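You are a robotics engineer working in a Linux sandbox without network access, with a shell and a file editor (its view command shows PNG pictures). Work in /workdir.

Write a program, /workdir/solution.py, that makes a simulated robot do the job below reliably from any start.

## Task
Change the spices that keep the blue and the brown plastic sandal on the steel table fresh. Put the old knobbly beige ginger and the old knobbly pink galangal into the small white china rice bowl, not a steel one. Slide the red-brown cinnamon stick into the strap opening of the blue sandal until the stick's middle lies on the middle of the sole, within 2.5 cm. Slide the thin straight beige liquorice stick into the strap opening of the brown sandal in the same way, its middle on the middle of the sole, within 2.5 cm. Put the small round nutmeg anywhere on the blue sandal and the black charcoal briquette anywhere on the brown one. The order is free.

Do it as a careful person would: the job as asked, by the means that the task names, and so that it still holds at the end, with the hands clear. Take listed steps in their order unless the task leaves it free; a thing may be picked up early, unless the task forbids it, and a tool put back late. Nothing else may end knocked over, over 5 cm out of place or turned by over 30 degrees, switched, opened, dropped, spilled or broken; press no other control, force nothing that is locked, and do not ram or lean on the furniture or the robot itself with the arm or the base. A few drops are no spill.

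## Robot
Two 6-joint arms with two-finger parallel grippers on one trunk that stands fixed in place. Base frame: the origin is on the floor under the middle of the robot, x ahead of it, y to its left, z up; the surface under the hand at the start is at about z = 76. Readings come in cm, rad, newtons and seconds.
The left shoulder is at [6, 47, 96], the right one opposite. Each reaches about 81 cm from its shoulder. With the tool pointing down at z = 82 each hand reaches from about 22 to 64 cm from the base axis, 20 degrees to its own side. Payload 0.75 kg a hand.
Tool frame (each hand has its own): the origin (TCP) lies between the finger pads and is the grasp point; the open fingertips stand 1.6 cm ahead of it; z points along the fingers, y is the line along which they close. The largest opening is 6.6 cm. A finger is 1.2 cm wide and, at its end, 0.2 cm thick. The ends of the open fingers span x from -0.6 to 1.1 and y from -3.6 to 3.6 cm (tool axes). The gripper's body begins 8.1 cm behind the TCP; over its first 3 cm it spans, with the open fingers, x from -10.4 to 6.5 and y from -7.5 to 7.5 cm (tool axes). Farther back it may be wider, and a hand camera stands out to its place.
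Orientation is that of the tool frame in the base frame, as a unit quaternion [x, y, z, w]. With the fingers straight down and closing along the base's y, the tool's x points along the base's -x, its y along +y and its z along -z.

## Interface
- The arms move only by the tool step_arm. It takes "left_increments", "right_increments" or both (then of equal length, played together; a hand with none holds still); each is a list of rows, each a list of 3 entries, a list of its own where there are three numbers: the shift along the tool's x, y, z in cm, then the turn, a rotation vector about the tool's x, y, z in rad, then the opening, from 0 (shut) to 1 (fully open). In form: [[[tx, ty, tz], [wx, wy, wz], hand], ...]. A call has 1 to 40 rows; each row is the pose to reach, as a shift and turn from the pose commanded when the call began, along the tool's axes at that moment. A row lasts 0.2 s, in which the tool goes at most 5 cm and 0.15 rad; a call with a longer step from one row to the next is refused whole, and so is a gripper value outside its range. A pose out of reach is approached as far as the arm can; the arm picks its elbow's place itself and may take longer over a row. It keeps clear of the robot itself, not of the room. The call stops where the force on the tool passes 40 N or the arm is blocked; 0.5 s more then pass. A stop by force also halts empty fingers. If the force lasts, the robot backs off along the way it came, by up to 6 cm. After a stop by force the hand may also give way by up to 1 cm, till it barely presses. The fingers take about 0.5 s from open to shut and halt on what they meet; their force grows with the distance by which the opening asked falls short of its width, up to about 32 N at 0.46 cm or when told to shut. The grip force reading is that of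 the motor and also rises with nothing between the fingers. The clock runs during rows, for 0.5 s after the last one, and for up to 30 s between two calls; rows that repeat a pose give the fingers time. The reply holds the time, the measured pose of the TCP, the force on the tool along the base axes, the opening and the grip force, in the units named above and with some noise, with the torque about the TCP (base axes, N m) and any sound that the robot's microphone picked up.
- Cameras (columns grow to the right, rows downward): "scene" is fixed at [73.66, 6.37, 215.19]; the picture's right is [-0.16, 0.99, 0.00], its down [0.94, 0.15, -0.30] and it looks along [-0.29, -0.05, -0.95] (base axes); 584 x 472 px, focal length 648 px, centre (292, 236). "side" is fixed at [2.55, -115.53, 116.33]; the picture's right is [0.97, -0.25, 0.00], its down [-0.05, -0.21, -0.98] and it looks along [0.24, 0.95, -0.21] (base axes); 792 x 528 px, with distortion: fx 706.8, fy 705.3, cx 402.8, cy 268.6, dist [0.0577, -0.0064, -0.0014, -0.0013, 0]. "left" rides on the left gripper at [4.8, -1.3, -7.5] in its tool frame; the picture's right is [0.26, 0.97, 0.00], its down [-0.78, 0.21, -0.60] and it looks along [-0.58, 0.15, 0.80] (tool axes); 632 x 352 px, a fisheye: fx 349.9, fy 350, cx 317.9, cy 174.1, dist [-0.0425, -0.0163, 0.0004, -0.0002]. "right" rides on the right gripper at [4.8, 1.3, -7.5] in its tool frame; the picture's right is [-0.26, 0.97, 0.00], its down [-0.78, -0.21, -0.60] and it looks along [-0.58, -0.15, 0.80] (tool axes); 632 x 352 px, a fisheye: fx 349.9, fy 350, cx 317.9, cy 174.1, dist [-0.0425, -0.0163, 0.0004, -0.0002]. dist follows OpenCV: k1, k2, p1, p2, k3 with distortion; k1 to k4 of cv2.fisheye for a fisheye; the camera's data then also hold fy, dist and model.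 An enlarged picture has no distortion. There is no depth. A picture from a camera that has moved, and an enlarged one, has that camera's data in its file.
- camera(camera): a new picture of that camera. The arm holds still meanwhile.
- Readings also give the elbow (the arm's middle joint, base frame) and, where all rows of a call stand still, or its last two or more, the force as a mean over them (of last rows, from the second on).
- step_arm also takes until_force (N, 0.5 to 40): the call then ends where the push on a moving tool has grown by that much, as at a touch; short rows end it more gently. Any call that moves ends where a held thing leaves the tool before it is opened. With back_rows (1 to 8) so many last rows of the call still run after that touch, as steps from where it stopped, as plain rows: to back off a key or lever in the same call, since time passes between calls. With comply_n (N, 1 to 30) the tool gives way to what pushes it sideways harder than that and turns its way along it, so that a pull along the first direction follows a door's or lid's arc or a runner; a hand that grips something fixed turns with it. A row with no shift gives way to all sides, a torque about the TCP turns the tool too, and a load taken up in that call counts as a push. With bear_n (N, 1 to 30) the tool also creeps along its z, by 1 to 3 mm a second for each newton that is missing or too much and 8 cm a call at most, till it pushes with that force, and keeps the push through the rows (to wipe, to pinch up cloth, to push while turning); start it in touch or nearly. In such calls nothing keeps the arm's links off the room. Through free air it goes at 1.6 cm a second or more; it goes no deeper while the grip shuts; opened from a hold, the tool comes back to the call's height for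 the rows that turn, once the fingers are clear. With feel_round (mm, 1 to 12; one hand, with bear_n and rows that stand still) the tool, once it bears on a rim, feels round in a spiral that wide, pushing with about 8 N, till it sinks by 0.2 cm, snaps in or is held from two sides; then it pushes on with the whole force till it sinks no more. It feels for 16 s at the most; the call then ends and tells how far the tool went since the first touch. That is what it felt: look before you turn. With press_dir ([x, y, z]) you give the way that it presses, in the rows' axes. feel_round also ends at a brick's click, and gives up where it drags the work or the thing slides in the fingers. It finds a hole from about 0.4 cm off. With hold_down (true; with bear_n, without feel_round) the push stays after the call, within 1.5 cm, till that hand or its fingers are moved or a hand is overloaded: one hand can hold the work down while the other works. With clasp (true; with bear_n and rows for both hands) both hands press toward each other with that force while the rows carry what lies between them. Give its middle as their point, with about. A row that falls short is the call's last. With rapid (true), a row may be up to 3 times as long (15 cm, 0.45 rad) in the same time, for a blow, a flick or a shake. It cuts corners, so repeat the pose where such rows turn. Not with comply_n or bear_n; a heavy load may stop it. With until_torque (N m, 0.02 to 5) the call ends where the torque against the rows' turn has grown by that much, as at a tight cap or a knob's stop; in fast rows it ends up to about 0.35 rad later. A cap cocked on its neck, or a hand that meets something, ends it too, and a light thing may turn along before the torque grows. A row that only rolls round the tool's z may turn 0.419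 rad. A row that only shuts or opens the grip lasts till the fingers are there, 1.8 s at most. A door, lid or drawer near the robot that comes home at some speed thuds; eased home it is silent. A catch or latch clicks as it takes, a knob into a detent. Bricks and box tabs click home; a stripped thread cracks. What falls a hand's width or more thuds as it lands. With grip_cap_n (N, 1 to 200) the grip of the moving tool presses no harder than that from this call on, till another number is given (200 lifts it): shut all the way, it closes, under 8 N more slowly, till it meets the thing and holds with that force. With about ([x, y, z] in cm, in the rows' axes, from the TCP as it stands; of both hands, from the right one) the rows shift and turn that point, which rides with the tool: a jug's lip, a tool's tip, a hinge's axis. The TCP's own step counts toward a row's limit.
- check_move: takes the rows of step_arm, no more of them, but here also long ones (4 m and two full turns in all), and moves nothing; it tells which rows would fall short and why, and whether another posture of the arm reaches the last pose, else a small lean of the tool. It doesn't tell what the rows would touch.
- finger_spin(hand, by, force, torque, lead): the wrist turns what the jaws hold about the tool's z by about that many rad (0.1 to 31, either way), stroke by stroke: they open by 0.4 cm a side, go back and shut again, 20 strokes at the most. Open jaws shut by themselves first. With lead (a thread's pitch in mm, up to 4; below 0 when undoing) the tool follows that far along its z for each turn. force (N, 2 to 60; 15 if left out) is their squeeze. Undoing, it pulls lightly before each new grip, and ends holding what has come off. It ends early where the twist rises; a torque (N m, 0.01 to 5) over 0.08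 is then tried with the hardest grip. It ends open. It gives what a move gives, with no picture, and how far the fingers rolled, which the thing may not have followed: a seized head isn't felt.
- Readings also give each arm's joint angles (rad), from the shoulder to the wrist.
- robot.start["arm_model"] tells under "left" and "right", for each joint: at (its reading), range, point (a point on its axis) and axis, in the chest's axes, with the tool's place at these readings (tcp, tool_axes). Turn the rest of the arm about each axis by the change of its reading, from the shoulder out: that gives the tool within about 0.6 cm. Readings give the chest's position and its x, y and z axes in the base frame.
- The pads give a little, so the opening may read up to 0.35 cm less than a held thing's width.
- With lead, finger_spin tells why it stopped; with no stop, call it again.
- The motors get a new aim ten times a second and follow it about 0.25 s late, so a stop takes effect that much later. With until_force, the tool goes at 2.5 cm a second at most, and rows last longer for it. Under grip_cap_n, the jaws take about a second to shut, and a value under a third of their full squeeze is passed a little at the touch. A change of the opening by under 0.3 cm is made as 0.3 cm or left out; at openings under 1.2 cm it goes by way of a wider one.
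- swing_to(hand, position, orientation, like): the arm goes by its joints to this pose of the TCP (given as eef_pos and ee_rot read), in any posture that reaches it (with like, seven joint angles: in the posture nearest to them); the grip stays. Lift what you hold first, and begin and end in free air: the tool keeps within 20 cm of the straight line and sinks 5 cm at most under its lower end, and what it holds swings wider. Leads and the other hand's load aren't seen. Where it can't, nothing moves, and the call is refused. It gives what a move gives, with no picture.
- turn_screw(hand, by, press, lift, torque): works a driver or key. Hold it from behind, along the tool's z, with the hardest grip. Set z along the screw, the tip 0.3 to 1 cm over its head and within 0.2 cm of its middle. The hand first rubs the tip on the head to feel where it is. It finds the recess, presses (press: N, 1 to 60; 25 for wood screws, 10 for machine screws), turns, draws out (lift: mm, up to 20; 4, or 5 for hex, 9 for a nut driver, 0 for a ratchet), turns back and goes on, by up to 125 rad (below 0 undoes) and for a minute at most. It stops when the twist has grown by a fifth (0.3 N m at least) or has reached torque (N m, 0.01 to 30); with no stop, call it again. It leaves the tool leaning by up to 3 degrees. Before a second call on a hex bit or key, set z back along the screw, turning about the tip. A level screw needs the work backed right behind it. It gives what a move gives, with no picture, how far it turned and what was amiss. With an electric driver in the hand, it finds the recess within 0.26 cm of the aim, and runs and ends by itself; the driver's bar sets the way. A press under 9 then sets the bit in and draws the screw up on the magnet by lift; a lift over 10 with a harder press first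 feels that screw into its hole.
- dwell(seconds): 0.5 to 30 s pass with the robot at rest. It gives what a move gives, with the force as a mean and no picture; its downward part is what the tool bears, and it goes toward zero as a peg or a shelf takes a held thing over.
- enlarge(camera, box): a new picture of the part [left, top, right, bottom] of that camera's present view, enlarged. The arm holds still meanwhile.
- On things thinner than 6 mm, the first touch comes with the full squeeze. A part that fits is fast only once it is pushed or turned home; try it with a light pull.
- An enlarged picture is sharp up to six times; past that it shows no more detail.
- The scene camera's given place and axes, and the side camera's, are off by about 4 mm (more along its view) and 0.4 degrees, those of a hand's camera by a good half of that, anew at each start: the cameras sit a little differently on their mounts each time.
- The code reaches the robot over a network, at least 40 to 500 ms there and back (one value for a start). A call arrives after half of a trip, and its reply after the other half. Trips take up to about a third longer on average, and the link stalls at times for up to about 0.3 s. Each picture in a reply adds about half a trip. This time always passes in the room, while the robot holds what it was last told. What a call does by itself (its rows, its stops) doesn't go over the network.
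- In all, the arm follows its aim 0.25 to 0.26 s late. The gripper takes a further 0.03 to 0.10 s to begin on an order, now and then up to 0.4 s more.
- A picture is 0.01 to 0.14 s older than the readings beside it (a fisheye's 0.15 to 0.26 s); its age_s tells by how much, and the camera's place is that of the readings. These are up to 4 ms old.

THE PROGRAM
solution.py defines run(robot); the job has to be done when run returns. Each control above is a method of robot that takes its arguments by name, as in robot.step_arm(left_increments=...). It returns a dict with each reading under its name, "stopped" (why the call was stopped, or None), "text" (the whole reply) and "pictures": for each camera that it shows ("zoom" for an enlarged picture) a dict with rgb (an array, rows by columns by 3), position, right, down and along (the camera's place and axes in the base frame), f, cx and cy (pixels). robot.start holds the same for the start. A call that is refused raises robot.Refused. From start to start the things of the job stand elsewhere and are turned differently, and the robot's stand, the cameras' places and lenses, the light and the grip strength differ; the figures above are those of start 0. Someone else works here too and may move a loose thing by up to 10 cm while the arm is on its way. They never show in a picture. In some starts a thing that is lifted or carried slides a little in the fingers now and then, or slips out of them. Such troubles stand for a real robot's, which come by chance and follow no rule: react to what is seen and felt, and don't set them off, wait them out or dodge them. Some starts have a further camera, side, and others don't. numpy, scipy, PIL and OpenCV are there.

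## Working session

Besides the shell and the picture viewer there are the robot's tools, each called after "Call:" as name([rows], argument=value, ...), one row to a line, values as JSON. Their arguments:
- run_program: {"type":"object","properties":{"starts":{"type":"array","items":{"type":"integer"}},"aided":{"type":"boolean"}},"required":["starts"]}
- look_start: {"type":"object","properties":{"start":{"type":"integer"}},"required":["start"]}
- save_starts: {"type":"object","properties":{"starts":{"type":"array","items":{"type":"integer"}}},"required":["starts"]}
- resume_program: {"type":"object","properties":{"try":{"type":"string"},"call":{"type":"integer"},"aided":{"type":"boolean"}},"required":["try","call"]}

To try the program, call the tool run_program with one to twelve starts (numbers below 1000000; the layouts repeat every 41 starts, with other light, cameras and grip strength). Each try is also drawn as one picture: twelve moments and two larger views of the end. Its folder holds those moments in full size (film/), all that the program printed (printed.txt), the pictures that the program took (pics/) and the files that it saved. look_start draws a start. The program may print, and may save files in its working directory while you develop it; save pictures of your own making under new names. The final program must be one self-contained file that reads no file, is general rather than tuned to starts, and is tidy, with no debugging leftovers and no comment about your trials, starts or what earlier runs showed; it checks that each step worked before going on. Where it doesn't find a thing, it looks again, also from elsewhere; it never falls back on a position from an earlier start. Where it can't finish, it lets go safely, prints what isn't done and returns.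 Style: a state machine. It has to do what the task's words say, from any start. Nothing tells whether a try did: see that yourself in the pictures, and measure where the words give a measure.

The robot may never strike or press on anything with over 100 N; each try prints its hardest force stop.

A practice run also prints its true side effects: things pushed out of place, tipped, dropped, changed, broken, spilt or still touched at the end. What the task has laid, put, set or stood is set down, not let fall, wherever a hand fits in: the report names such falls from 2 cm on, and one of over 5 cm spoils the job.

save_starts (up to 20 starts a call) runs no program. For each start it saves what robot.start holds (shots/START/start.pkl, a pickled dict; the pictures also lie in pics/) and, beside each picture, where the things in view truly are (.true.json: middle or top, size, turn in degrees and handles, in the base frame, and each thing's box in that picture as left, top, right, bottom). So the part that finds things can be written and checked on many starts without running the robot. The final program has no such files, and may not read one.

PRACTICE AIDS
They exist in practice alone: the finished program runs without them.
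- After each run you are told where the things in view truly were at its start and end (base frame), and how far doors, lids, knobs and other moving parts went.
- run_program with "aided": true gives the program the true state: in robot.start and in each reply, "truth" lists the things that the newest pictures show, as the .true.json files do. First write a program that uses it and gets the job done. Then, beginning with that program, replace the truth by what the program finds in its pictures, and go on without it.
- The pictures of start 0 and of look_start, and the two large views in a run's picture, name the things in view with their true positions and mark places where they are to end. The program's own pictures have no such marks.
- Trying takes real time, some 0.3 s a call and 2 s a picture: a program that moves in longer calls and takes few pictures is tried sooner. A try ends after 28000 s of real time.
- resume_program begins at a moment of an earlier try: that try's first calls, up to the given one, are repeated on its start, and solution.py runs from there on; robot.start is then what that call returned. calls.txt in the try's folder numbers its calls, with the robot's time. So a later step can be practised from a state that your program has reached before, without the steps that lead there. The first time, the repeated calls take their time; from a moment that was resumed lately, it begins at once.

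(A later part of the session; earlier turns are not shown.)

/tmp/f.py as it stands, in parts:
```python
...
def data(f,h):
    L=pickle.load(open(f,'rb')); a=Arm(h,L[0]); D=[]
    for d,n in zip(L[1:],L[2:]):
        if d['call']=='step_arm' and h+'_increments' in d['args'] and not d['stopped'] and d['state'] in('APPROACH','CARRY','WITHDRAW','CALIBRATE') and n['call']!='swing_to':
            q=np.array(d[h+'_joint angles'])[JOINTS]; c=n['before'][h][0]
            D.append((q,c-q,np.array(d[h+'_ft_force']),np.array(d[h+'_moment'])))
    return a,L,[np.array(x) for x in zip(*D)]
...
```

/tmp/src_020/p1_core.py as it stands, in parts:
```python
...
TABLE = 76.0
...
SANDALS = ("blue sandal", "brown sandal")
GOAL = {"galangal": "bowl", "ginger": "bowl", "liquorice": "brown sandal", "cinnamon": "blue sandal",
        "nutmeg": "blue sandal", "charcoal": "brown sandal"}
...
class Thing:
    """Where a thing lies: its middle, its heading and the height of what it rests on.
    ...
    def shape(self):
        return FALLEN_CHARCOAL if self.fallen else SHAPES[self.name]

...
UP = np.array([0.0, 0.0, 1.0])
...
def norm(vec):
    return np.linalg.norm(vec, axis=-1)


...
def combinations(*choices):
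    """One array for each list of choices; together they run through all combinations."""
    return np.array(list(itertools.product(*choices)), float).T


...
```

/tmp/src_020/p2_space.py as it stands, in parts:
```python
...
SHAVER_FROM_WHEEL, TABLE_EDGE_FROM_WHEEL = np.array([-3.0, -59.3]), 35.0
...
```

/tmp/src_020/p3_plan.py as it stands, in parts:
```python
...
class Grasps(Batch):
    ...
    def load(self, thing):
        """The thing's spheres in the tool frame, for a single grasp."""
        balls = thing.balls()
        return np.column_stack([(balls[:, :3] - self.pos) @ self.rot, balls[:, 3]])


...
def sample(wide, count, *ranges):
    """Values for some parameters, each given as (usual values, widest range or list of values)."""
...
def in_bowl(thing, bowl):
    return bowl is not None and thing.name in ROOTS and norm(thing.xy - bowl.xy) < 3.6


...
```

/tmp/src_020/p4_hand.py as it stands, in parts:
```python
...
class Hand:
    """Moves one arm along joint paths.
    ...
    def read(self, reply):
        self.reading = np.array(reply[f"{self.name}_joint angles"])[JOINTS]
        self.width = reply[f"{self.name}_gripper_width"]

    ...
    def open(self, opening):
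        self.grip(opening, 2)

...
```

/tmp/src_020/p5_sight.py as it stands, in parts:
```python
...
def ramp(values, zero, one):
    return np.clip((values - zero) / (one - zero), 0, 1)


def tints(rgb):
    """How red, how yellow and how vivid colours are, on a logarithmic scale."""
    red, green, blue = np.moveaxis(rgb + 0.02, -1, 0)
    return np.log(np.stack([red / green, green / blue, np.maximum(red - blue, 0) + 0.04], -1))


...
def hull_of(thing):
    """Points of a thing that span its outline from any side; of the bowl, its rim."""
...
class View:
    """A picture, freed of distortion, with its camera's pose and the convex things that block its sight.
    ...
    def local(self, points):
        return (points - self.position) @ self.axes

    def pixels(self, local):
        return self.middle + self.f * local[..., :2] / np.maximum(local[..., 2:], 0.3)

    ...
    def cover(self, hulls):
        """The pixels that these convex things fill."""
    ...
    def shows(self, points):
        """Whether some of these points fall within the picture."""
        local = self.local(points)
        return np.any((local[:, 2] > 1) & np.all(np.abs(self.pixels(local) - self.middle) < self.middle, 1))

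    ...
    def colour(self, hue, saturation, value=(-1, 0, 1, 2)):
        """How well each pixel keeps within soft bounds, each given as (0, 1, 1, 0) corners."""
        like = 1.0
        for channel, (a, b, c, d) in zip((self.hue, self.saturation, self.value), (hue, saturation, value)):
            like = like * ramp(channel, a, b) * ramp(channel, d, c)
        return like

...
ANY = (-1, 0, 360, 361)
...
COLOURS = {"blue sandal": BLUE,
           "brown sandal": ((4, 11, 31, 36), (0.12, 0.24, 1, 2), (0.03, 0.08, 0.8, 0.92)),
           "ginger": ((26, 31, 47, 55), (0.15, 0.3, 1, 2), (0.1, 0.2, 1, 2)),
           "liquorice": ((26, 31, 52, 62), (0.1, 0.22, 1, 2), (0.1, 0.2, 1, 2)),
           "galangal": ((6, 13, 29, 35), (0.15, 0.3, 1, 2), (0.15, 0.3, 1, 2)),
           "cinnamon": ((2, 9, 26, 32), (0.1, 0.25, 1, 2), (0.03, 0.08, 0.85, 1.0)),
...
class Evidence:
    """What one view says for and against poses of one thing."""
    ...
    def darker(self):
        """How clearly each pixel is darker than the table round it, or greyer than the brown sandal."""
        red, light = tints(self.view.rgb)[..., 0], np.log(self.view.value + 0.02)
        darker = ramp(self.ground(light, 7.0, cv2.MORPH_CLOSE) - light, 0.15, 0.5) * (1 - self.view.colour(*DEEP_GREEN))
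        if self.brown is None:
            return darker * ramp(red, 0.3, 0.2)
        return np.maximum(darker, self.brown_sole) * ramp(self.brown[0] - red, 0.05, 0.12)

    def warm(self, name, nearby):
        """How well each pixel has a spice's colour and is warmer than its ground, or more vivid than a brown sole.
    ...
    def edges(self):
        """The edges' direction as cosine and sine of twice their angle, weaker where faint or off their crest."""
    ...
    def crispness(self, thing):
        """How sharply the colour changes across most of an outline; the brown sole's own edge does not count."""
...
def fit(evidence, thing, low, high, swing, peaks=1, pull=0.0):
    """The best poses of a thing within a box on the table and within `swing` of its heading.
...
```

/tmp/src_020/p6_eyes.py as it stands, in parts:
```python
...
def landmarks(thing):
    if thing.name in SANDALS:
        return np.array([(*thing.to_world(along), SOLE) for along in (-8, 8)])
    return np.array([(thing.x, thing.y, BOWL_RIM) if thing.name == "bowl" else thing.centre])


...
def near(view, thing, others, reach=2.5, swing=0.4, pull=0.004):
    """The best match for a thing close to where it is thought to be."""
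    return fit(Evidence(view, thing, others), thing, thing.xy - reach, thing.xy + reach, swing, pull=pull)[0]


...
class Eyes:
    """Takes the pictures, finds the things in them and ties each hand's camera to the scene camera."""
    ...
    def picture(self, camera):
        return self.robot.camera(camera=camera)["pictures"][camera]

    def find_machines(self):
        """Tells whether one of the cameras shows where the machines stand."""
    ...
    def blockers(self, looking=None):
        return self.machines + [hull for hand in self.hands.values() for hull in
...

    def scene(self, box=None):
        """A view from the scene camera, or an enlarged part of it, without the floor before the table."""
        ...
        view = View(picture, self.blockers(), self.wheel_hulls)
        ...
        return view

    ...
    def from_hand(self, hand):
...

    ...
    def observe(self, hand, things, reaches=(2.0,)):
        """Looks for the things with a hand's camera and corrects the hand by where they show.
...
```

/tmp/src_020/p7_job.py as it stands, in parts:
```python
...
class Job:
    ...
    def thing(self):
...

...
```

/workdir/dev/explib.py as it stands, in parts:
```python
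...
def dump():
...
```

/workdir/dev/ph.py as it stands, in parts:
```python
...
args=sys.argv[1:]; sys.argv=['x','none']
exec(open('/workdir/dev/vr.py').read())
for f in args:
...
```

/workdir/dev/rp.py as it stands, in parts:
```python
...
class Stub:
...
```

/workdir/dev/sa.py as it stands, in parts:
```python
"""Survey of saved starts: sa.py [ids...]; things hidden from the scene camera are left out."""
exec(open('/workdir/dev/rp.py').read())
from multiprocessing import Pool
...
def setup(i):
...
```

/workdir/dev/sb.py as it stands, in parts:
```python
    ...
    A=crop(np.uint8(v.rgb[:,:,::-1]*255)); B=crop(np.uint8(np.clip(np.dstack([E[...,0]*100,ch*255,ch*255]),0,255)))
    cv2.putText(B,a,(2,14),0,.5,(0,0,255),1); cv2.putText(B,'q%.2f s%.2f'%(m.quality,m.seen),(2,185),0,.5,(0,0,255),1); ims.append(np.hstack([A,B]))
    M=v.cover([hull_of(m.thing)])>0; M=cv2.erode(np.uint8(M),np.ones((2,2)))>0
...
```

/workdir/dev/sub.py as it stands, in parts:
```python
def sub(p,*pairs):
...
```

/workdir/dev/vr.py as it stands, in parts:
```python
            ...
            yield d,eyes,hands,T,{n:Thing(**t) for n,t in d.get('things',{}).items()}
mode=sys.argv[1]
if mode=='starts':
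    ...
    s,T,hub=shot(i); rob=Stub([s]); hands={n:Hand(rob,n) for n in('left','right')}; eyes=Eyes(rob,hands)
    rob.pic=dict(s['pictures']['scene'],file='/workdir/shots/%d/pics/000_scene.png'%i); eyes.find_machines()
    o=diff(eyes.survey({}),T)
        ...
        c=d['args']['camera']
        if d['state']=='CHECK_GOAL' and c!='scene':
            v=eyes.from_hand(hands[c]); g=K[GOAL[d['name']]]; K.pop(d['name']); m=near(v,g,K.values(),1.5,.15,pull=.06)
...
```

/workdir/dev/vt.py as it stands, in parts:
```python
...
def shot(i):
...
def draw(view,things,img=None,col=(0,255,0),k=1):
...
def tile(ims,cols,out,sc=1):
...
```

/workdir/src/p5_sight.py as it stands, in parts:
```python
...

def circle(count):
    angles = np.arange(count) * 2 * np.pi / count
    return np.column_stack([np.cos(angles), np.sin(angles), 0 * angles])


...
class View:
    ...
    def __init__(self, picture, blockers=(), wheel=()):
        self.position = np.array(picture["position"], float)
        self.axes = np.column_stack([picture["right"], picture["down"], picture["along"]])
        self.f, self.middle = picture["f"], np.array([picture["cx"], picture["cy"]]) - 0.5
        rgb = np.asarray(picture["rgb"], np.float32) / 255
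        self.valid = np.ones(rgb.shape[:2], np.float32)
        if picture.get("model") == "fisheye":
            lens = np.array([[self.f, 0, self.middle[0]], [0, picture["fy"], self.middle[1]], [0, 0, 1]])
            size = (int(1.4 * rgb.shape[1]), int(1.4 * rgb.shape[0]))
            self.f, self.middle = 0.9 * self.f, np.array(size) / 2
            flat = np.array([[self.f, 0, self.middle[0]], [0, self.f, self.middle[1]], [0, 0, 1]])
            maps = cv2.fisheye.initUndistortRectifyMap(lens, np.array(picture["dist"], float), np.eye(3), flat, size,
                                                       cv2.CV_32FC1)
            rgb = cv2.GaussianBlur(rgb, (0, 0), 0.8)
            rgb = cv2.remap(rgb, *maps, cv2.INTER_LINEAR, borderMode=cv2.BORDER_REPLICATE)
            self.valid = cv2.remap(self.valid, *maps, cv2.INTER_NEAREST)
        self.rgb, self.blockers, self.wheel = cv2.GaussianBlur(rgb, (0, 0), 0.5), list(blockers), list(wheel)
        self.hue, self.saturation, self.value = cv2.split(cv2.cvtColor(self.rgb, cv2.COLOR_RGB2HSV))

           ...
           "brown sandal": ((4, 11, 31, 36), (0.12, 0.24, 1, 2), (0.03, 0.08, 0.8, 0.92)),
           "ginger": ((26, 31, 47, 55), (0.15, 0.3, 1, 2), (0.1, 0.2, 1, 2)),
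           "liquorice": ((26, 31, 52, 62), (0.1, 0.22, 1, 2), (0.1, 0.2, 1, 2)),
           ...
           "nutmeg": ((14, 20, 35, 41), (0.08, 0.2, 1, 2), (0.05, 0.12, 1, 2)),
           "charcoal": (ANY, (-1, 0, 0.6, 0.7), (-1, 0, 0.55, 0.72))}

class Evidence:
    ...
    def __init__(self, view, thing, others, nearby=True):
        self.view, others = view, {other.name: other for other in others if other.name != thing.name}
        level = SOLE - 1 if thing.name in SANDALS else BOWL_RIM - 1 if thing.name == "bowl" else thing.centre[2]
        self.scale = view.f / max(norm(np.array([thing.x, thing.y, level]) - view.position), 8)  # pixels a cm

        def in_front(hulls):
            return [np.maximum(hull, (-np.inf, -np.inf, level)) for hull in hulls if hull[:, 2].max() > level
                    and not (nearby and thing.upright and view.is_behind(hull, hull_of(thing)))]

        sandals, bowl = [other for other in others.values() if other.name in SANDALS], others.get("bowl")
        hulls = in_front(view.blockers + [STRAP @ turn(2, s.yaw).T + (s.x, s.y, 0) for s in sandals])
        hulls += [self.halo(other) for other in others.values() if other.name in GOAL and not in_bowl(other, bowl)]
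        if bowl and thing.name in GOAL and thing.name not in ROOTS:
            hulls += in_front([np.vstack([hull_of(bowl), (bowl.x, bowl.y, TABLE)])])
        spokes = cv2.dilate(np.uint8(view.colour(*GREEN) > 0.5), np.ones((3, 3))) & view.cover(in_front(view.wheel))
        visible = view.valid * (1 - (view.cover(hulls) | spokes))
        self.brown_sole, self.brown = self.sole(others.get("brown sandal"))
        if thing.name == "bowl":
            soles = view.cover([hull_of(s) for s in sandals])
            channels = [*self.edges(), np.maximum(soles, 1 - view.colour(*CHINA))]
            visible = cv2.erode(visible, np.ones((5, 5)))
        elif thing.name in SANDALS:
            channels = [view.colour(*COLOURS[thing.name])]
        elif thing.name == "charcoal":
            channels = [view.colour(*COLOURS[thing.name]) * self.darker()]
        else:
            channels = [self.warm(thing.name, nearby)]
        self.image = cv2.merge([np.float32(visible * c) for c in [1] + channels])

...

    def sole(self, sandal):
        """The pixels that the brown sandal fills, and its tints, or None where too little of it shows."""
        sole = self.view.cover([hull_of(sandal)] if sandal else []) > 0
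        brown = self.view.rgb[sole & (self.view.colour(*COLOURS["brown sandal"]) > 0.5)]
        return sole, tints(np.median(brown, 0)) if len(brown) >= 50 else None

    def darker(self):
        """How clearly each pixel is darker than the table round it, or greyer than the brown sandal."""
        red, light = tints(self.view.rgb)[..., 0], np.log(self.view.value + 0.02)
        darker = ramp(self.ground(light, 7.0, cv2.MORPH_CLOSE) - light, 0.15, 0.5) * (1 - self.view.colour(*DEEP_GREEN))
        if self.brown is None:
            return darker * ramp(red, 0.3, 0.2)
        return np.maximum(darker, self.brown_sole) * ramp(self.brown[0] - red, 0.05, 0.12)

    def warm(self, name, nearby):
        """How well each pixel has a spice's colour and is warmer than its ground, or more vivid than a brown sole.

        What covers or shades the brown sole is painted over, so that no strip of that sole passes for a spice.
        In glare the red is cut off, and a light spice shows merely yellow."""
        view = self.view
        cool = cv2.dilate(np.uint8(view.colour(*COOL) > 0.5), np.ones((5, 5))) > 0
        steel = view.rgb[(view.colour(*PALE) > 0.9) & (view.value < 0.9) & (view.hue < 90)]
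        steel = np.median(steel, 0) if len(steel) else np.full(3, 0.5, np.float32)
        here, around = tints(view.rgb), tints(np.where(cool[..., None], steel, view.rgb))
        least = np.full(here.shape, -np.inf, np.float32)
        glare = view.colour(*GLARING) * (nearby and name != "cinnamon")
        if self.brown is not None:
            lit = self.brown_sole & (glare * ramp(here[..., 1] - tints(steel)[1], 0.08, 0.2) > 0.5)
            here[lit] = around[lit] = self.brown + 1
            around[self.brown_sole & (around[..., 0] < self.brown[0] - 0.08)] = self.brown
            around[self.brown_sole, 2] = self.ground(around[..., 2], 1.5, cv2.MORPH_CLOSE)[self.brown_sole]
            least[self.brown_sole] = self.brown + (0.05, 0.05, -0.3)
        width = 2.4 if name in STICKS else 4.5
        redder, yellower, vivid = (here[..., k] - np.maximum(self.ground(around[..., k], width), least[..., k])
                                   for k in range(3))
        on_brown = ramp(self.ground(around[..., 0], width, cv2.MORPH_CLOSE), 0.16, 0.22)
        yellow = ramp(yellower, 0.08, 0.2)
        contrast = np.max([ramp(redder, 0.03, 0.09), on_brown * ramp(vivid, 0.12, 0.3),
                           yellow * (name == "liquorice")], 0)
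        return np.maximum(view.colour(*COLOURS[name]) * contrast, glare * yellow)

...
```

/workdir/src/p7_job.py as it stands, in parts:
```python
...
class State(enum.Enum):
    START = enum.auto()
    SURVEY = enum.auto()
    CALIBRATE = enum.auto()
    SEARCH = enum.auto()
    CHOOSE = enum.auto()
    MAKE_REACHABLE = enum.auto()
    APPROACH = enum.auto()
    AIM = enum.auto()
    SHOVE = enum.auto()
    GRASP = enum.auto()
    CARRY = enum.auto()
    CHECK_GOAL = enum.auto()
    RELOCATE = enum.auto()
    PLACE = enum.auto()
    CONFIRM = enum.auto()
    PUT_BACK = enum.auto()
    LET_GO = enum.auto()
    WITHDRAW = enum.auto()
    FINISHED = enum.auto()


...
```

View /workdir/view/a.png

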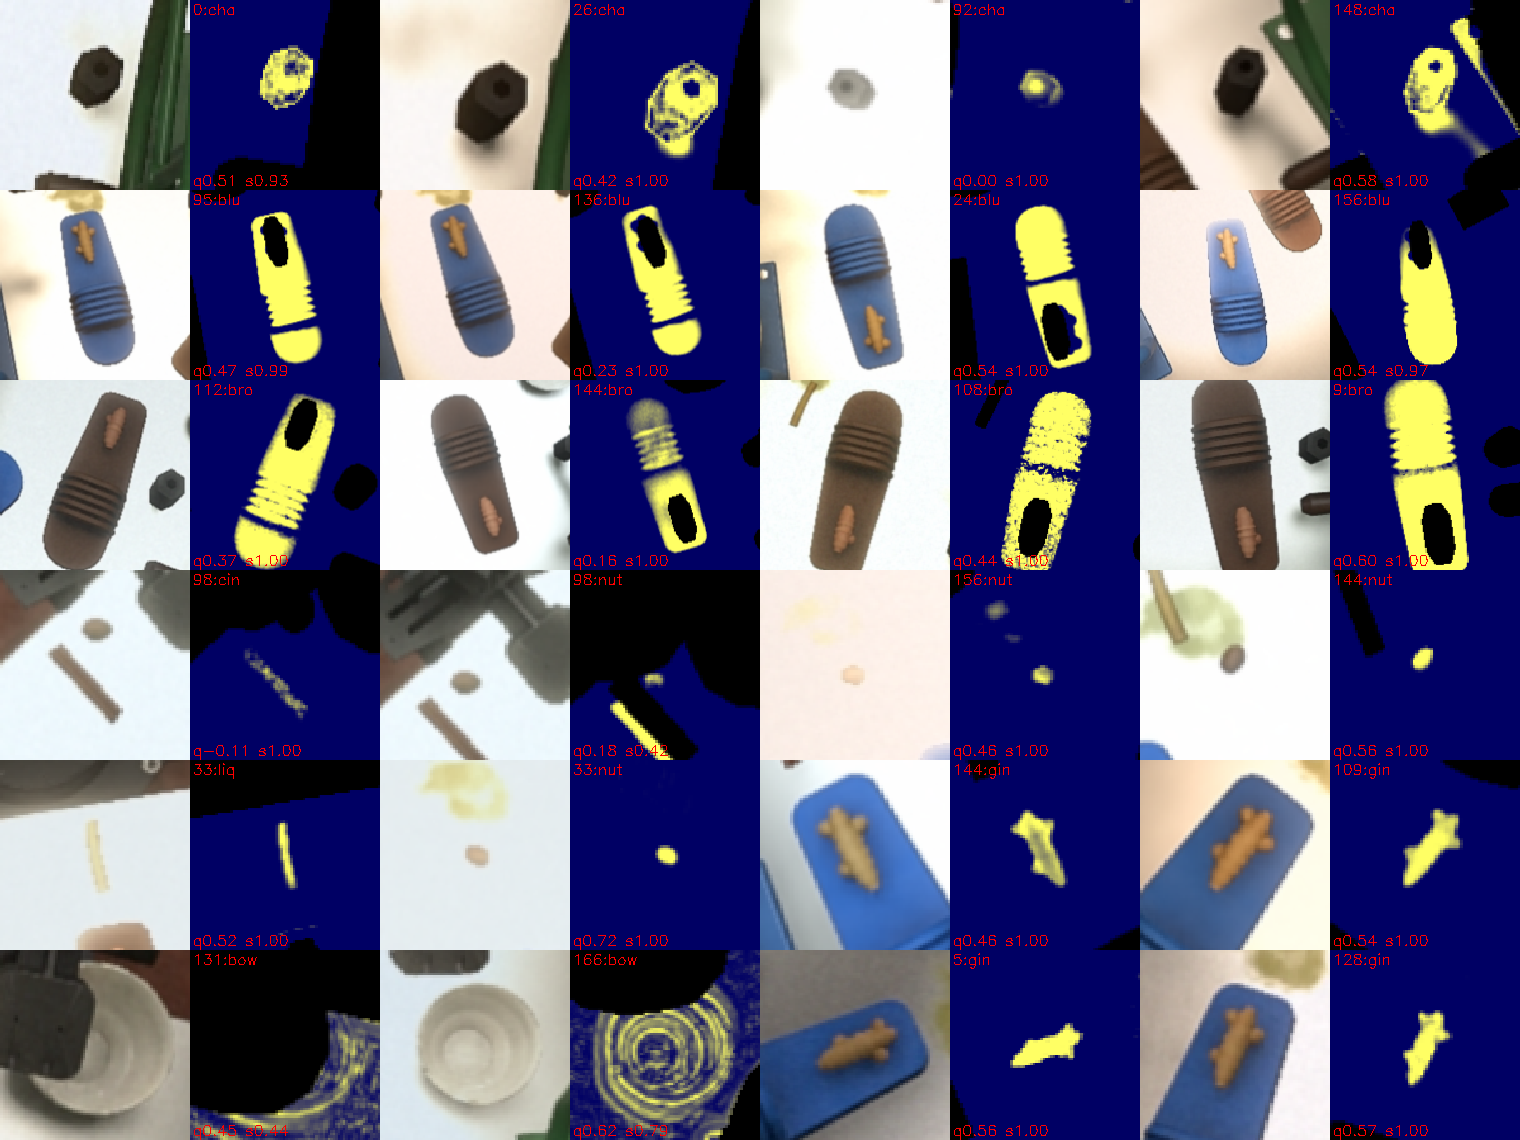

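```bash
cd /workdir; cat > dev/sq.py <<'E'
"""Quality at the true places in the saved starts' scene pictures: sq.py out [names]"""
exec(open('/workdir/dev/sa.py').read().split("if __name__")[0])
def quick(i):
    f='/tmp/sqc/%d.pkl'%i
    if not os.path.exists(f):
        eyes,T,hub=setup(i); v=eyes.scene(); os.makedirs('/tmp/sqc',exist_ok=True)
        off=np.median([m.thing.xy-t.xy for t in T.values() for m in [near(v,t,T.values(),2.4,.2)] if m.is_clear],0)
        pickle.dump((eyes.robot.pic,eyes.blockers(),eyes.wheel_hulls,eyes.wheel,{n:dict(t.__dict__,x=t.x+off[0],y=t.y+off[1]) for n,t in T.items()}),open(f,'wb'))
    pic,bl,wh,wheel,T=pickle.load(open(f,'rb')); T={n:Thing(**t) for n,t in T.items()}
    v=View(data.rgb(pic),bl,wh); v.valid*=1-v.cover([combinations((-60,wheel[0]-TABLE_EDGE_FROM_WHEEL),(-150,150),[TABLE]).T])
    return v,T,wheel
def q1(i):
    v,T,_=quick(i); o={}
    for n,t in T.items():
        if len(sys.argv)>2 and n[:3] not in sys.argv[2:]: continue
        e=Evidence(v,t,T.values(),False); m=fit(e,t,t.xy-.6,t.xy+.6,.05)[0]
        if m.seen>.6: o[n]=(m.quality,e.crispness(m.thing) if n in GOAL else 1,norm(m.thing.xy-t.xy))
    return i,o
if __name__=='__main__':
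    with Pool(2) as p: R=dict(p.map(q1,sorted(int(i) for i in os.listdir('/workdir/shots'))))
    for n in Eyes.ORDER:
        L=sorted((o[n][0],i) for i,o in R.items() if n in o)
        if L: print(n[:3],len(L),'med %.2f'%L[len(L)//2][0],'off %.2f'%np.percentile([o[n][2] for o in R.values() if n in o],90),' '.join('%d:%.2f'%(i,q) for q,i in L[:9]),'| crisp',' '.join('%d:%.2f'%(i,o[n][1]) for i,o in R.items() if n in o and o[n][1]<.25))
E
time OMP_NUM_THREADS=1 python dev/sq.py x; time OMP_NUM_THREADS=1 python dev/sq.py x cha; grep -n "class Thing" -A32 src/p2_space.py; grep -n "SHAPES" -A10 src/p2_space.py | head -24; grep -n "def expected" -A12 src/p3_plan.py
```

```text
blu 107 med 0.99 off 0.23 136:0.24 95:0.47 156:0.51 24:0.55 94:0.58 130:0.75 1:0.75 89:0.79 16:0.79 | crisp 
bro 106 med 0.97 off 0.27 144:0.16 112:0.37 108:0.44 9:0.60 2:0.69 154:0.69 93:0.71 100:0.72 135:0.72 | crisp 
bow 46 med 0.90 off 0.35 144:0.69 145:0.73 166:0.73 124:0.77 17:0.82 9:0.82 165:0.83 12:0.83 104:0.83 | crisp 
liq 95 med 0.94 off 0.16 35:0.30 33:0.52 100:0.70 135:0.71 25:0.73 1:0.76 156:0.82 15:0.84 152:0.85 | crisp 
cin 92 med 0.97 off 0.31 98:-0.11 137:0.73 100:0.81 14:0.84 15:0.87 152:0.89 138:0.90 144:0.92 97:0.93 | crisp 
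gal 106 med 0.94 off 0.42 140:0.54 5:0.81 156:0.82 127:0.87 111:0.88 24:0.89 87:0.90 91:0.91 88:0.91 | crisp 
gin 105 med 0.75 off 0.22 144:0.46 109:0.54 5:0.57 128:0.57 101:0.60 111:0.61 148:0.62 156:0.64 127:0.65 | crisp 
cha 98 med 0.96 off 0.29 92:0.00 26:0.40 0:0.50 148:0.56 89:0.63 31:0.63 24:0.73 150:0.75 144:0.75 | crisp 
nut 95 med 0.94 off 0.22 156:0.46 144:0.56 100:0.60 113:0.63 166:0.67 33:0.72 2:0.75 152:0.77 90:0.80 | crisp 156:0.21
cha 98 med 0.96 off 0.29 92:0.00 26:0.40 0:0.50 148:0.56 89:0.63 31:0.63 24:0.73 150:0.75 144:0.75 | crisp 
61:    def expected(self, thing, others):
62-        """The thing as it should lie after being let go at a single place."""
63-        thing = replace(thing, x=self.pos[0], y=self.pos[1], yaw=np.arctan2(self.rot[1, 0], self.rot[0, 0]), sure=False)
64-        return replace(thing, floor=floor_under(thing, others))
65-
66-    def route(self, thing, grasp):
67-        """TCP points and tool axes from the place out to the hover, for a single grasp."""
68-        pos, rot = self.held(thing, grasp, 0 if self.slide is None else self.nose_up[..., 0])
69-        if self.slide is None:
70-            lift = 2.5 if thing.name in ROOTS else 0.8 if thing.name in STICKS else 1.5
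71-            points = pos[..., None, :] + way_out(rot, lift)
72-            return points, np.broadcast_to(rot[..., None, :, :], points.shape + (3,))
73-        start, start_rot = self.held(thing, grasp, self.nose_up[..., 1])
real	0m49.287s
user	1m25.400s
sys	0m7.610s

real	0m2.633s
user	0m4.032s
sys	0m0.541s
```

```bash
cd /workdir; cat dev/sub.py | head -20; python - <<'E'
exec(open('/workdir/dev/sub.py').read())
sub('p5',
('''def circle(count):''','''def whitened(picture):
    """A picture's colours from 0 to 1; where part of it is burnt out, that part is made pure white."""
    rgb = np.asarray(picture["rgb"], np.float32) / 255
    bright, brightest = np.percentile(cv2.blur(rgb, (5, 5))[::3, ::3], (98.5, 99.8), (0, 1)).astype(np.float32)
    return np.minimum(rgb / bright, 1) if bright.min() > 0.8 and np.all(brightest - bright < 0.015) else rgb


def circle(count):'''),
('''        rgb = np.asarray(picture["rgb"], np.float32) / 255
        self.valid''','''        rgb = whitened(picture)
        self.valid'''),
('''        elif thing.name in SANDALS:
            channels = [view.colour(*COLOURS[thing.name])]
        elif thing.name == "charcoal":
            channels = [view.colour(*COLOURS[thing.name]) * self.darker()]
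        else:
            channels = [self.warm(thing.name, nearby)]
''','''        elif thing.name in SANDALS:
            channels = [self.spread(view.colour(*COLOURS[thing.name]), 12.0, 1.5)]
        elif thing.name == "charcoal":
            channels = [self.spread(view.colour(*COLOURS[thing.name]) * self.darker(), 7.0, 1.0)]
        else:
            channels = [self.spread(self.warm(thing.name, nearby), 4.5, 0.7)]
'''),
('''    def sole(self, sandal):''','''    def spread(self, like, width, reach):
        """Adds to the pixels of a thing's colour those beside them that are as dark, if their ground is burnt out.

        Glare pales a thing there, most of all at its edges.  It is at most `width` cm wide."""
        def mean(values, weights):
            size = (int(2 * reach * self.scale) | 1,) * 2
            total, weight = (cv2.blur(cv2.blur(np.float32(a), size), size) for a in (values * weights, weights))
            return total / (weight + 0.001)

        dark = 1 - self.view.rgb.min(2)
        ground = self.ground(dark, width)
        solid = ramp((dark - ground) / (np.abs(mean(dark - ground, like)) + 0.03), 0.4, 0.7)
        return np.maximum(like, ramp(ground, 0.25, 0.15) * solid * ramp(mean(like, solid), 0.1, 0.35))

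    def sole(self, sandal):'''))
E
time OMP_NUM_THREADS=1 python dev/sq.py x
```

```text
def sub(p,*pairs):
    p='/workdir/src/'+[f for f in __import__('os').listdir('/workdir/src') if f.startswith(p)][0]
    s=open(p).read()
    for a,b in pairs:
        if isinstance(a,tuple):
            assert s.count(a[0])==1,(p,s.count(a[0]),a[0]); i=s.index(a[0]); a=s[i:s.index(a[1],i)]
        assert s.count(a)==1,(p,s.count(a),a)
        s=s.replace(a,b)
    open(p,'w').write(s)
blu 107 med 0.99 off 0.22 156:0.83 26:0.91 11:0.91 151:0.92 110:0.93 154:0.93 28:0.93 140:0.94 17:0.94 | crisp 
bro 106 med 0.99 off 0.22 144:0.63 111:0.77 124:0.88 87:0.91 109:0.91 16:0.93 98:0.94 100:0.96 5:0.96 | crisp 
bow 46 med 0.90 off 0.35 144:0.69 145:0.72 166:0.73 124:0.77 17:0.82 9:0.82 165:0.83 12:0.83 104:0.83 | crisp 
liq 95 med 0.95 off 0.16 35:0.72 7:0.86 140:0.87 133:0.89 21:0.89 127:0.89 144:0.89 33:0.89 30:0.90 | crisp 
cin 92 med 0.98 off 0.30 137:0.78 100:0.83 15:0.89 138:0.90 97:0.93 24:0.93 150:0.93 101:0.93 14:0.94 | crisp 
gal 106 med 0.94 off 0.42 140:0.53 5:0.81 156:0.82 127:0.87 111:0.88 24:0.89 87:0.90 91:0.91 88:0.91 | crisp 
gin 105 med 0.75 off 0.22 109:0.18 144:0.47 5:0.59 111:0.61 127:0.65 156:0.65 141:0.65 30:0.65 104:0.67 | crisp 
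cha 97 med 0.96 off 0.26 26:0.46 31:0.62 89:0.62 92:0.67 148:0.67 144:0.74 150:0.75 135:0.80 94:0.83 | crisp 
nut 97 med 0.95 off 0.22 100:0.61 18:0.83 133:0.86 135:0.87 22:0.88 12:0.89 134:0.90 5:0.90 93:0.90 | crisp 156:0.21
real	0m31.374s
user	0m55.546s
sys	0m3.780s
```

```bash
cd /workdir; python dev/sb.py 109:gin 144:gin 111:gin 140:gal 26:cha 31:cha 89:cha 92:cha 100:nut 111:bro 144:bro 137:cin; cat > dev/sh.py <<'E'
exec(open('/workdir/dev/sq.py').read().split("if __name__=='__main__':\n    with")[0])
R=defaultdict(list)
for i in sorted(int(i) for i in os.listdir('/workdir/shots')):
    v,T,_=quick(i); B=v.cover(v.blockers+v.wheel)
    for n in GOAL:
        if n not in T: continue
        t=T[n]; pts=t.centre+np.outer(np.linspace(-.3,.3,9)*(t.shape.length if n!='charcoal' else 0),t.axis)+(3*UP if n=='charcoal' else 0)
        s=v.sample(cv2.merge([v.hue,v.saturation,v.value,np.float32(B)]),pts,np.zeros((1,2)))[0]
        if s[:,3].max()==0: R[n].append((*np.median(s[:,:3],0),i))
for n,r in R.items():
    r=np.array(r); print(n[:3],len(r),'h',np.percentile(r[:,0],[0,2,10,50,90,98,100]).round(),'s',np.percentile(r[:,1],[0,2,50,98,100]),'v',np.percentile(r[:,2],[0,2,50,98,100]))
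E
python dev/sh.py
```

```text
109:gin h [24. 29. 30.] s [0.33 0.56 0.59] v [0.47 0.68 0.76] crisp 0.76
144:gin h [ 35.  39. 222.] s [0.17 0.4  0.44] v [0.5  0.65 0.73] crisp 0.87
111:gin h [26. 31. 33.] s [0.23 0.54 0.58] v [0.34 0.53 0.61] crisp 0.80
140:gal h [23. 27. 32.] s [0.4  0.48 0.58] v [0.79 0.99 1.  ] crisp 0.61
26:cha h [29. 33. 37.] s [0.2  0.38 0.53] v [0.11 0.19 0.38] crisp 1.76
31:cha h [25. 35. 43.] s [0.2  0.31 0.51] v [0.07 0.14 0.22] crisp 1.84
89:cha h [33. 36. 40.] s [0.26 0.36 0.6 ] v [0.11 0.18 0.23] crisp 1.69
92:cha h [43. 45. 48.] s [0.04 0.09 0.1 ] v [0.58 0.65 0.74] crisp 0.47
100:nut h [32. 38. 48.] s [0.15 0.39 0.44] v [0.41 0.47 0.74] crisp 0.73
111:bro h [20. 22. 25.] s [0.48 0.55 0.62] v [0.21 0.29 0.36] 
144:bro h [19. 21. 24.] s [0.06 0.19 0.29] v [0.31 0.4  0.53] 
137:cin h [19. 23. 34.] s [0.13 0.33 0.43] v [0.41 0.48 0.75] crisp 0.90
gal 105 h [19. 20. 21. 23. 25. 26. 31.] s [0.39 0.4  0.52 0.57 0.58] v [0.54 0.55 0.7  0.99 1.  ]
gin 105 h [30. 32. 33. 35. 37. 38. 43.] s [0.39 0.44 0.52 0.57 0.58] v [0.48 0.52 0.68 0.94 1.  ]
liq 94 h [29. 34. 35. 37. 40. 46. 58.] s [0.26 0.27 0.43 0.57 0.59] v [0.51 0.55 0.75 1.   1.  ]
nut 93 h [23. 25. 26. 28. 31. 32. 35.] s [0.2  0.24 0.47 0.57 0.59] v [0.3  0.34 0.51 0.86 0.99]
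cha 97 h [ 23.  28.  31.  37.  52. 154. 247.] s [0.03 0.04 0.27 0.64 0.69] v [0.02 0.03 0.17 0.35 0.48]
cin 85 h [17. 18. 18. 20. 22. 24. 26.] s [0.31 0.37 0.63 0.73 0.74] v [0.26 0.28 0.37 0.64 0.65]
```

View /workdir/view/a.png

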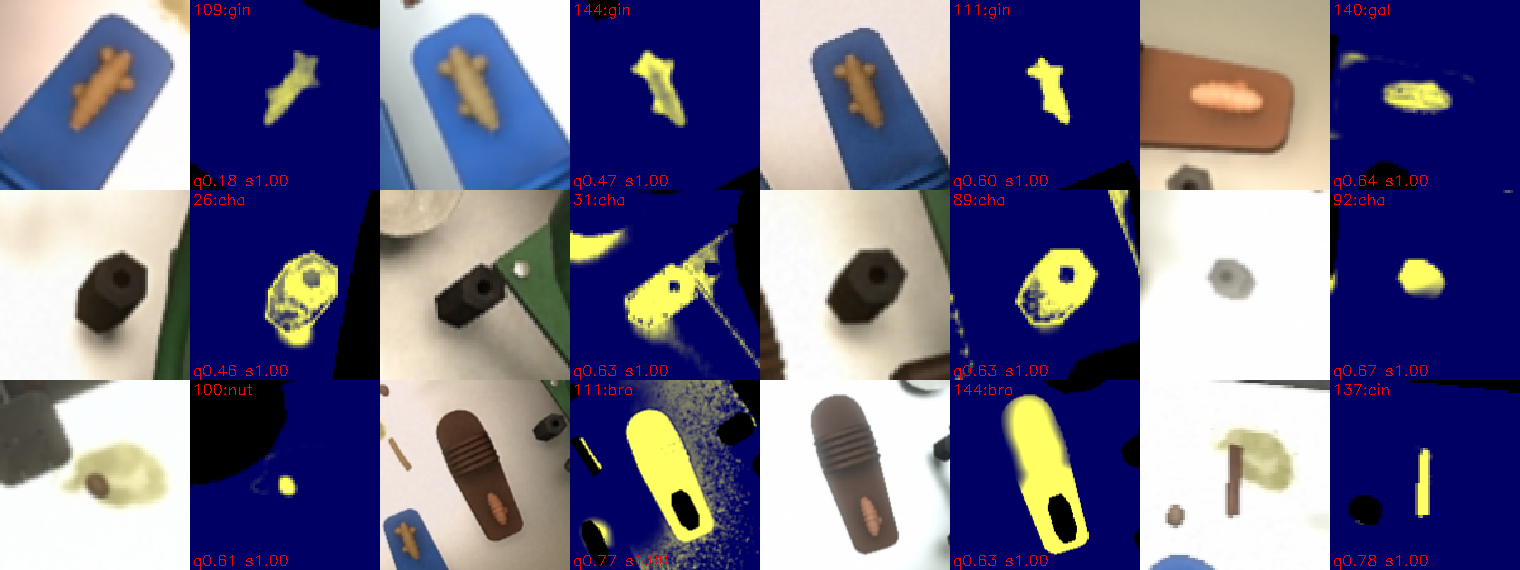

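```bash
cd /workdir; python - <<'E'
exec(open('/workdir/dev/sub.py').read())
sub('p5',
('"ginger": ((26, 31, 47, 55)','"ginger": ((23, 29, 47, 55)'),
('''           "charcoal": (ANY, (-1, 0, 0.6, 0.7), (-1, 0, 0.55, 0.72))}''','''           "charcoal": (ANY, (-1, 0, 1, 2), (-1, 0, 0.6, 0.78))}'''),
('''yellow * (name == "liquorice")], 0)''','''yellow * (name in ("liquorice", "ginger"))], 0)'''),
('''            channels = [self.spread(view.colour(*COLOURS[thing.name]), 12.0, 1.5)]
''','''            tint = tints(view.rgb)[..., 0] * (-1 if thing.name == "blue sandal" else 1)
            contrast = ramp(tint - self.ground(tint, 14.0), 0.02, 0.07) if thing.name == "brown sandal" else 1
            channels = [self.spread(view.colour(*COLOURS[thing.name]) * contrast, 12.0, 1.5)]
'''),
(('''        if self.brown is None:
            return darker * ramp''','''    def warm'''),'''        grey = ramp(self.view.saturation, 0.7, 0.6) * (ramp(red, 0.3, 0.2) if self.brown is None else
                                                        ramp(self.brown[0] - red, 0.05, 0.12))
        return np.where(self.brown_sole, grey, darker * np.maximum(grey, ramp(self.view.value, 0.28, 0.2)))

'''))
E
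time OMP_NUM_THREADS=1 python dev/sq.py x
```

```text
blu 107 med 0.99 off 0.22 156:0.83 26:0.91 11:0.91 151:0.92 110:0.93 154:0.93 28:0.93 140:0.94 17:0.94 | crisp 
bro 106 med 1.00 off 0.20 144:0.63 98:0.94 100:0.96 5:0.96 156:0.96 33:0.97 127:0.97 154:0.97 16:0.98 | crisp 
bow 46 med 0.90 off 0.35 144:0.69 145:0.72 166:0.73 124:0.77 17:0.82 9:0.82 165:0.83 12:0.83 104:0.83 | crisp 
liq 95 med 0.95 off 0.16 35:0.72 7:0.86 140:0.87 133:0.89 21:0.89 127:0.89 144:0.89 33:0.89 30:0.90 | crisp 
cin 92 med 0.98 off 0.30 137:0.78 100:0.83 15:0.89 138:0.90 97:0.93 24:0.93 150:0.93 101:0.93 14:0.94 | crisp 
gal 106 med 0.94 off 0.42 140:0.53 5:0.81 156:0.82 127:0.87 111:0.88 24:0.89 87:0.90 91:0.91 88:0.91 | crisp 
gin 105 med 0.78 off 0.21 109:0.61 144:0.64 127:0.65 135:0.70 5:0.70 156:0.71 111:0.72 30:0.72 33:0.72 | crisp 
cha 97 med 0.97 off 0.25 144:0.73 31:0.73 135:0.78 148:0.82 94:0.84 26:0.84 29:0.85 127:0.86 12:0.88 | crisp 
nut 97 med 0.95 off 0.22 100:0.61 18:0.83 133:0.86 135:0.87 22:0.88 12:0.89 134:0.90 5:0.90 93:0.90 | crisp 156:0.21
real	0m32.309s
user	0m57.702s
sys	0m4.042s
```

```bash
cd /workdir; python - <<'E'
exec(open('/workdir/dev/sub.py').read())
sub('p5',('''            tint = tints(view.rgb)[..., 0] * (-1 if thing.name == "blue sandal" else 1)
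            contrast = ramp(tint - self.ground(tint, 14.0), 0.02, 0.07) if thing.name == "brown sandal" else 1
''','''            red = tints(view.rgb)[..., 0]
            contrast = ramp(red - self.ground(red, 14.0), 0.02, 0.07) if thing.name == "brown sandal" else 1
'''))
E
cat > dev/hq.py <<'E'
"""Quality of the true things in hand pictures: hq.py out runs|starts"""
exec(open('/workdir/dev/vr.py').read().split("mode=sys.argv")[0])
cv2.setNumThreads(1); R={}
if sys.argv[2]=='runs':
  for f in sorted(glob.glob('/workdir/runs/01[679]_start*')):
    for d,eyes,hands,T,K in setup(f):
        c=d['args']['camera']
        if c!='scene' and d['state'] in('AIM','CALIBRATE','SEARCH','CHECK_GOAL') and (d['state']=='AIM' or d['index']%2):
            v=eyes.from_hand(hands[c])
            if d['state']=='CHECK_GOAL': K.pop(d['name'])
            for n,t in K.items():
                if n!='bowl' and n in T and norm(t.xy-T[n].xy)<2 and not in_bowl(t,K.get('bowl')) and v.shows(hull_of(t)) and (d['state']!='AIM' or n==d['name']):
                    m=near(v,t,K.values(),1.5,.1,pull=.025)
                    if m.seen>.4: R[f[14:].replace('_start','_start')+':%d:%s'%(d['index'],n[:3])]=(m.quality,m.seen,m.thing.xy,d['state'])
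else:
  for i in sorted(int(i) for i in os.listdir('/workdir/shots'))[31:]:
    s,T,hub=shot(i); rob=Stub([s]); hands={n:Hand(rob,n) for n in('left','right')}; eyes=Eyes(rob,hands)
    rob.pic=dict(s['pictures']['scene'],file='/workdir/shots/%d/pics/000_scene.png'%i); eyes.find_machines()
    for c in hands:
        rob.pic=dict(s['pictures'][c],file='/workdir/shots/%d/pics/000_%s.png'%(i,c))
        v,M=eyes.observe(hands[c],T,(4.5,1.5))
        for n,m in M.items():
            if m.seen>.5: R['%d:%s:%s'%(i,c,n[:3])]=(m.quality,m.seen,m.thing.xy,'')
pickle.dump(R,open(sys.argv[1],'wb'))
E
cat > dev/hc.py <<'E'
import pickle,sys,numpy as np
A,B=(pickle.load(open(f,'rb')) for f in sys.argv[1:3])
for n in 'blu bro bow liq cin gal gin cha nut'.split():
    K=[k for k in A if k in B and k.endswith(n)]
    if not K: continue
    a,b=(np.array([X[k][0] for k in K]) for X in(A,B))
    print(n,len(K),'<.62: %d->%d  <.5: %d->%d  <.25: %d->%d'%tuple((x<t).sum() for t in(.62,.5,.25) for x in(a,b)),'| worse',' '.join('%s %.2f>%.2f'%(K[i][:-4],a[i],b[i]) for i in np.argsort(b-a)[:3] if b[i]<a[i]-.1 and b[i]<.7),'| low',' '.join('%s %.2f'%(K[i][:-4],b[i]) for i in np.argsort(b)[:3] if b[i]<.5))
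E
export OMP_NUM_THREADS=1; time ( (SRC=/tmp/src_020 python dev/hq.py /tmp/hs_old.pkl starts) & python dev/hq.py /tmp/hs_new.pkl starts; wait ); python dev/hc.py /tmp/hs_old.pkl /tmp/hs_new.pkl
```

```text
blu 66 <.62: 0->0  <.5: 0->0  <.25: 0->0 | worse  | low 
bro 65 <.62: 3->1  <.5: 0->0  <.25: 0->0 | worse  | low 
bow 73 <.62: 15->15  <.5: 8->8  <.25: 5->5 | worse  | low 147:left 0.08 106:left 0.11 140:left 0.19
liq 51 <.62: 9->7  <.5: 5->3  <.25: 2->1 | worse  | low 33:left -0.50 33:right 0.30 140:left 0.41
cin 73 <.62: 10->10  <.5: 10->10  <.25: 6->5 | worse  | low 145:left 0.01 98:left 0.04 157:left 0.05
gal 64 <.62: 22->23  <.5: 16->15  <.25: 9->10 | worse 166:left 0.19>-0.03 116:left 0.29>0.13 | low 98:left -0.44 145:left -0.32 133:left -0.16
gin 81 <.62: 10->5  <.5: 6->3  <.25: 1->0 | worse  | low 33:right 0.32 156:right 0.33 94:right 0.44
cha 81 <.62: 14->13  <.5: 9->8  <.25: 5->3 | worse  | low 103:right -0.05 92:right 0.17 131:right 0.18
nut 51 <.62: 1->0  <.5: 0->0  <.25: 0->0 | worse  | low 
real	4m14.203s
user	7m10.952s
sys	0m0.962s
```

```bash
cd /workdir; cat > dev/hb.py <<'E'
exec(open('/workdir/dev/rp.py').read())
ims=[]
for a in sys.argv[1:]:
    i,c,n=a.split(':'); i=int(i); n=[m for m in Eyes.ORDER if m.startswith(n)][0]
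    s,T,hub=shot(i); rob=Stub([s]); hands={n:Hand(rob,n) for n in('left','right')}; eyes=Eyes(rob,hands)
    rob.pic=dict(s['pictures']['scene'],file='/workdir/shots/%d/pics/000_scene.png'%i); eyes.find_machines()
    rob.pic=dict(s['pictures'][c],file='/workdir/shots/%d/pics/000_%s.png'%(i,c)); v,M=eyes.observe(hands[c],T,(4.5,1.5)); t=T[n]; m=M[n]
    E=Evidence(v,t,T.values()).image; p=v.pixels(v.local(landmarks(t).mean(0))); r=70
    crop=lambda im:cv2.resize(cv2.getRectSubPix(im,(2*r,2*r),tuple(map(float,p))),(190,190))
    ch=np.hypot(E[...,1],E[...,2]) if n=='bowl' else E[...,1]
    A=crop(np.uint8(v.rgb[:,:,::-1]*255)); B=crop(draw(v,[m.thing],np.uint8(np.clip(np.dstack([E[...,0]*100,ch*255,ch*255]),0,255))))
    cv2.putText(B,a,(2,14),0,.5,(0,0,255),1); cv2.putText(B,'q%.2f s%.2f'%(m.quality,m.seen),(2,185),0,.5,(0,0,255),1); ims.append(np.hstack([A,B]))
    k=cv2.erode(v.cover([hull_of(t)]),np.ones((3,3)))>0; pc=lambda x:np.percentile(x[k],[20,50,80]); print(a,'h',pc(v.hue).round(),'s',pc(v.saturation),'v',pc(v.value))
tile(ims,4,'/workdir/view/a.png')
E
python - <<'E'
import pickle
B=pickle.load(open('/tmp/hs_new.pkl','rb'))
open('/tmp/lst','w').write(' '.join(sorted([k for k in B if B[k][0]<.3],key=lambda k:k[-3:])))
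E
cat /tmp/lst; echo; python dev/hb.py $(cat /tmp/lst) > /tmp/hb.txt; grep -E "gal|cin" /tmp/hb.txt
```

```text
94:left:bow 105:left:bow 106:left:bow 140:left:bow 147:left:bow 153:left:bow 92:right:cha 103:right:cha 131:right:cha 133:right:cha 139:right:cha 140:right:cha 35:left:cin 98:left:cin 103:left:cin 133:left:cin 144:left:cin 145:left:cin 157:left:cin 34:left:gal 94:left:gal 98:left:gal 109:left:gal 112:left:gal 116:left:gal 133:left:gal 144:left:gal 145:left:gal 166:left:gal 33:left:liq
35:left:cin h [20. 20. 22.] s [0.51 0.59 0.6 ] v [0.56 0.65 0.68]
98:left:cin h [21. 22. 23.] s [0.52 0.54 0.56] v [0.5  0.67 0.73]
103:left:cin h [19. 20. 22.] s [0.44 0.57 0.59] v [0.62 0.64 0.68]
133:left:cin h [28. 41. 56.] s [0.13 0.23 0.36] v [0.54 0.6  0.65]
144:left:cin h [19. 20. 24.] s [0.25 0.44 0.49] v [0.76 0.79 0.82]
145:left:cin h [21. 22. 27.] s [0.39 0.5  0.56] v [0.57 0.7  0.74]
157:left:cin h [19. 20. 22.] s [0.47 0.56 0.58] v [0.4  0.48 0.5 ]
34:left:gal h [22. 26. 34.] s [0.36 0.48 0.57] v [0.71 0.97 1.  ]
94:left:gal h [23. 23. 31.] s [0.45 0.6  0.6 ] v [0.71 0.78 0.97]
98:left:gal h [25. 36. 57.] s [0.17 0.34 0.53] v [0.82 0.99 1.  ]
109:left:gal h [25. 29. 35.] s [0.34 0.41 0.5 ] v [0.87 0.97 0.98]
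112:left:gal h [22. 27. 33.] s [0.31 0.4  0.48] v [0.83 0.99 1.  ]
116:left:gal h [23. 25. 31.] s [0.37 0.5  0.58] v [0.56 0.84 0.97]
133:left:gal h [27. 32. 40.] s [0.29 0.38 0.5 ] v [0.82 0.95 0.97]
144:left:gal h [23. 27. 34.] s [0.29 0.38 0.49] v [0.74 0.99 1.  ]
145:left:gal h [24. 31. 39.] s [0.28 0.38 0.51] v [0.79 0.94 0.95]
166:left:gal h [23. 26. 29.] s [0.4  0.47 0.52] v [0.85 0.97 0.99]
```

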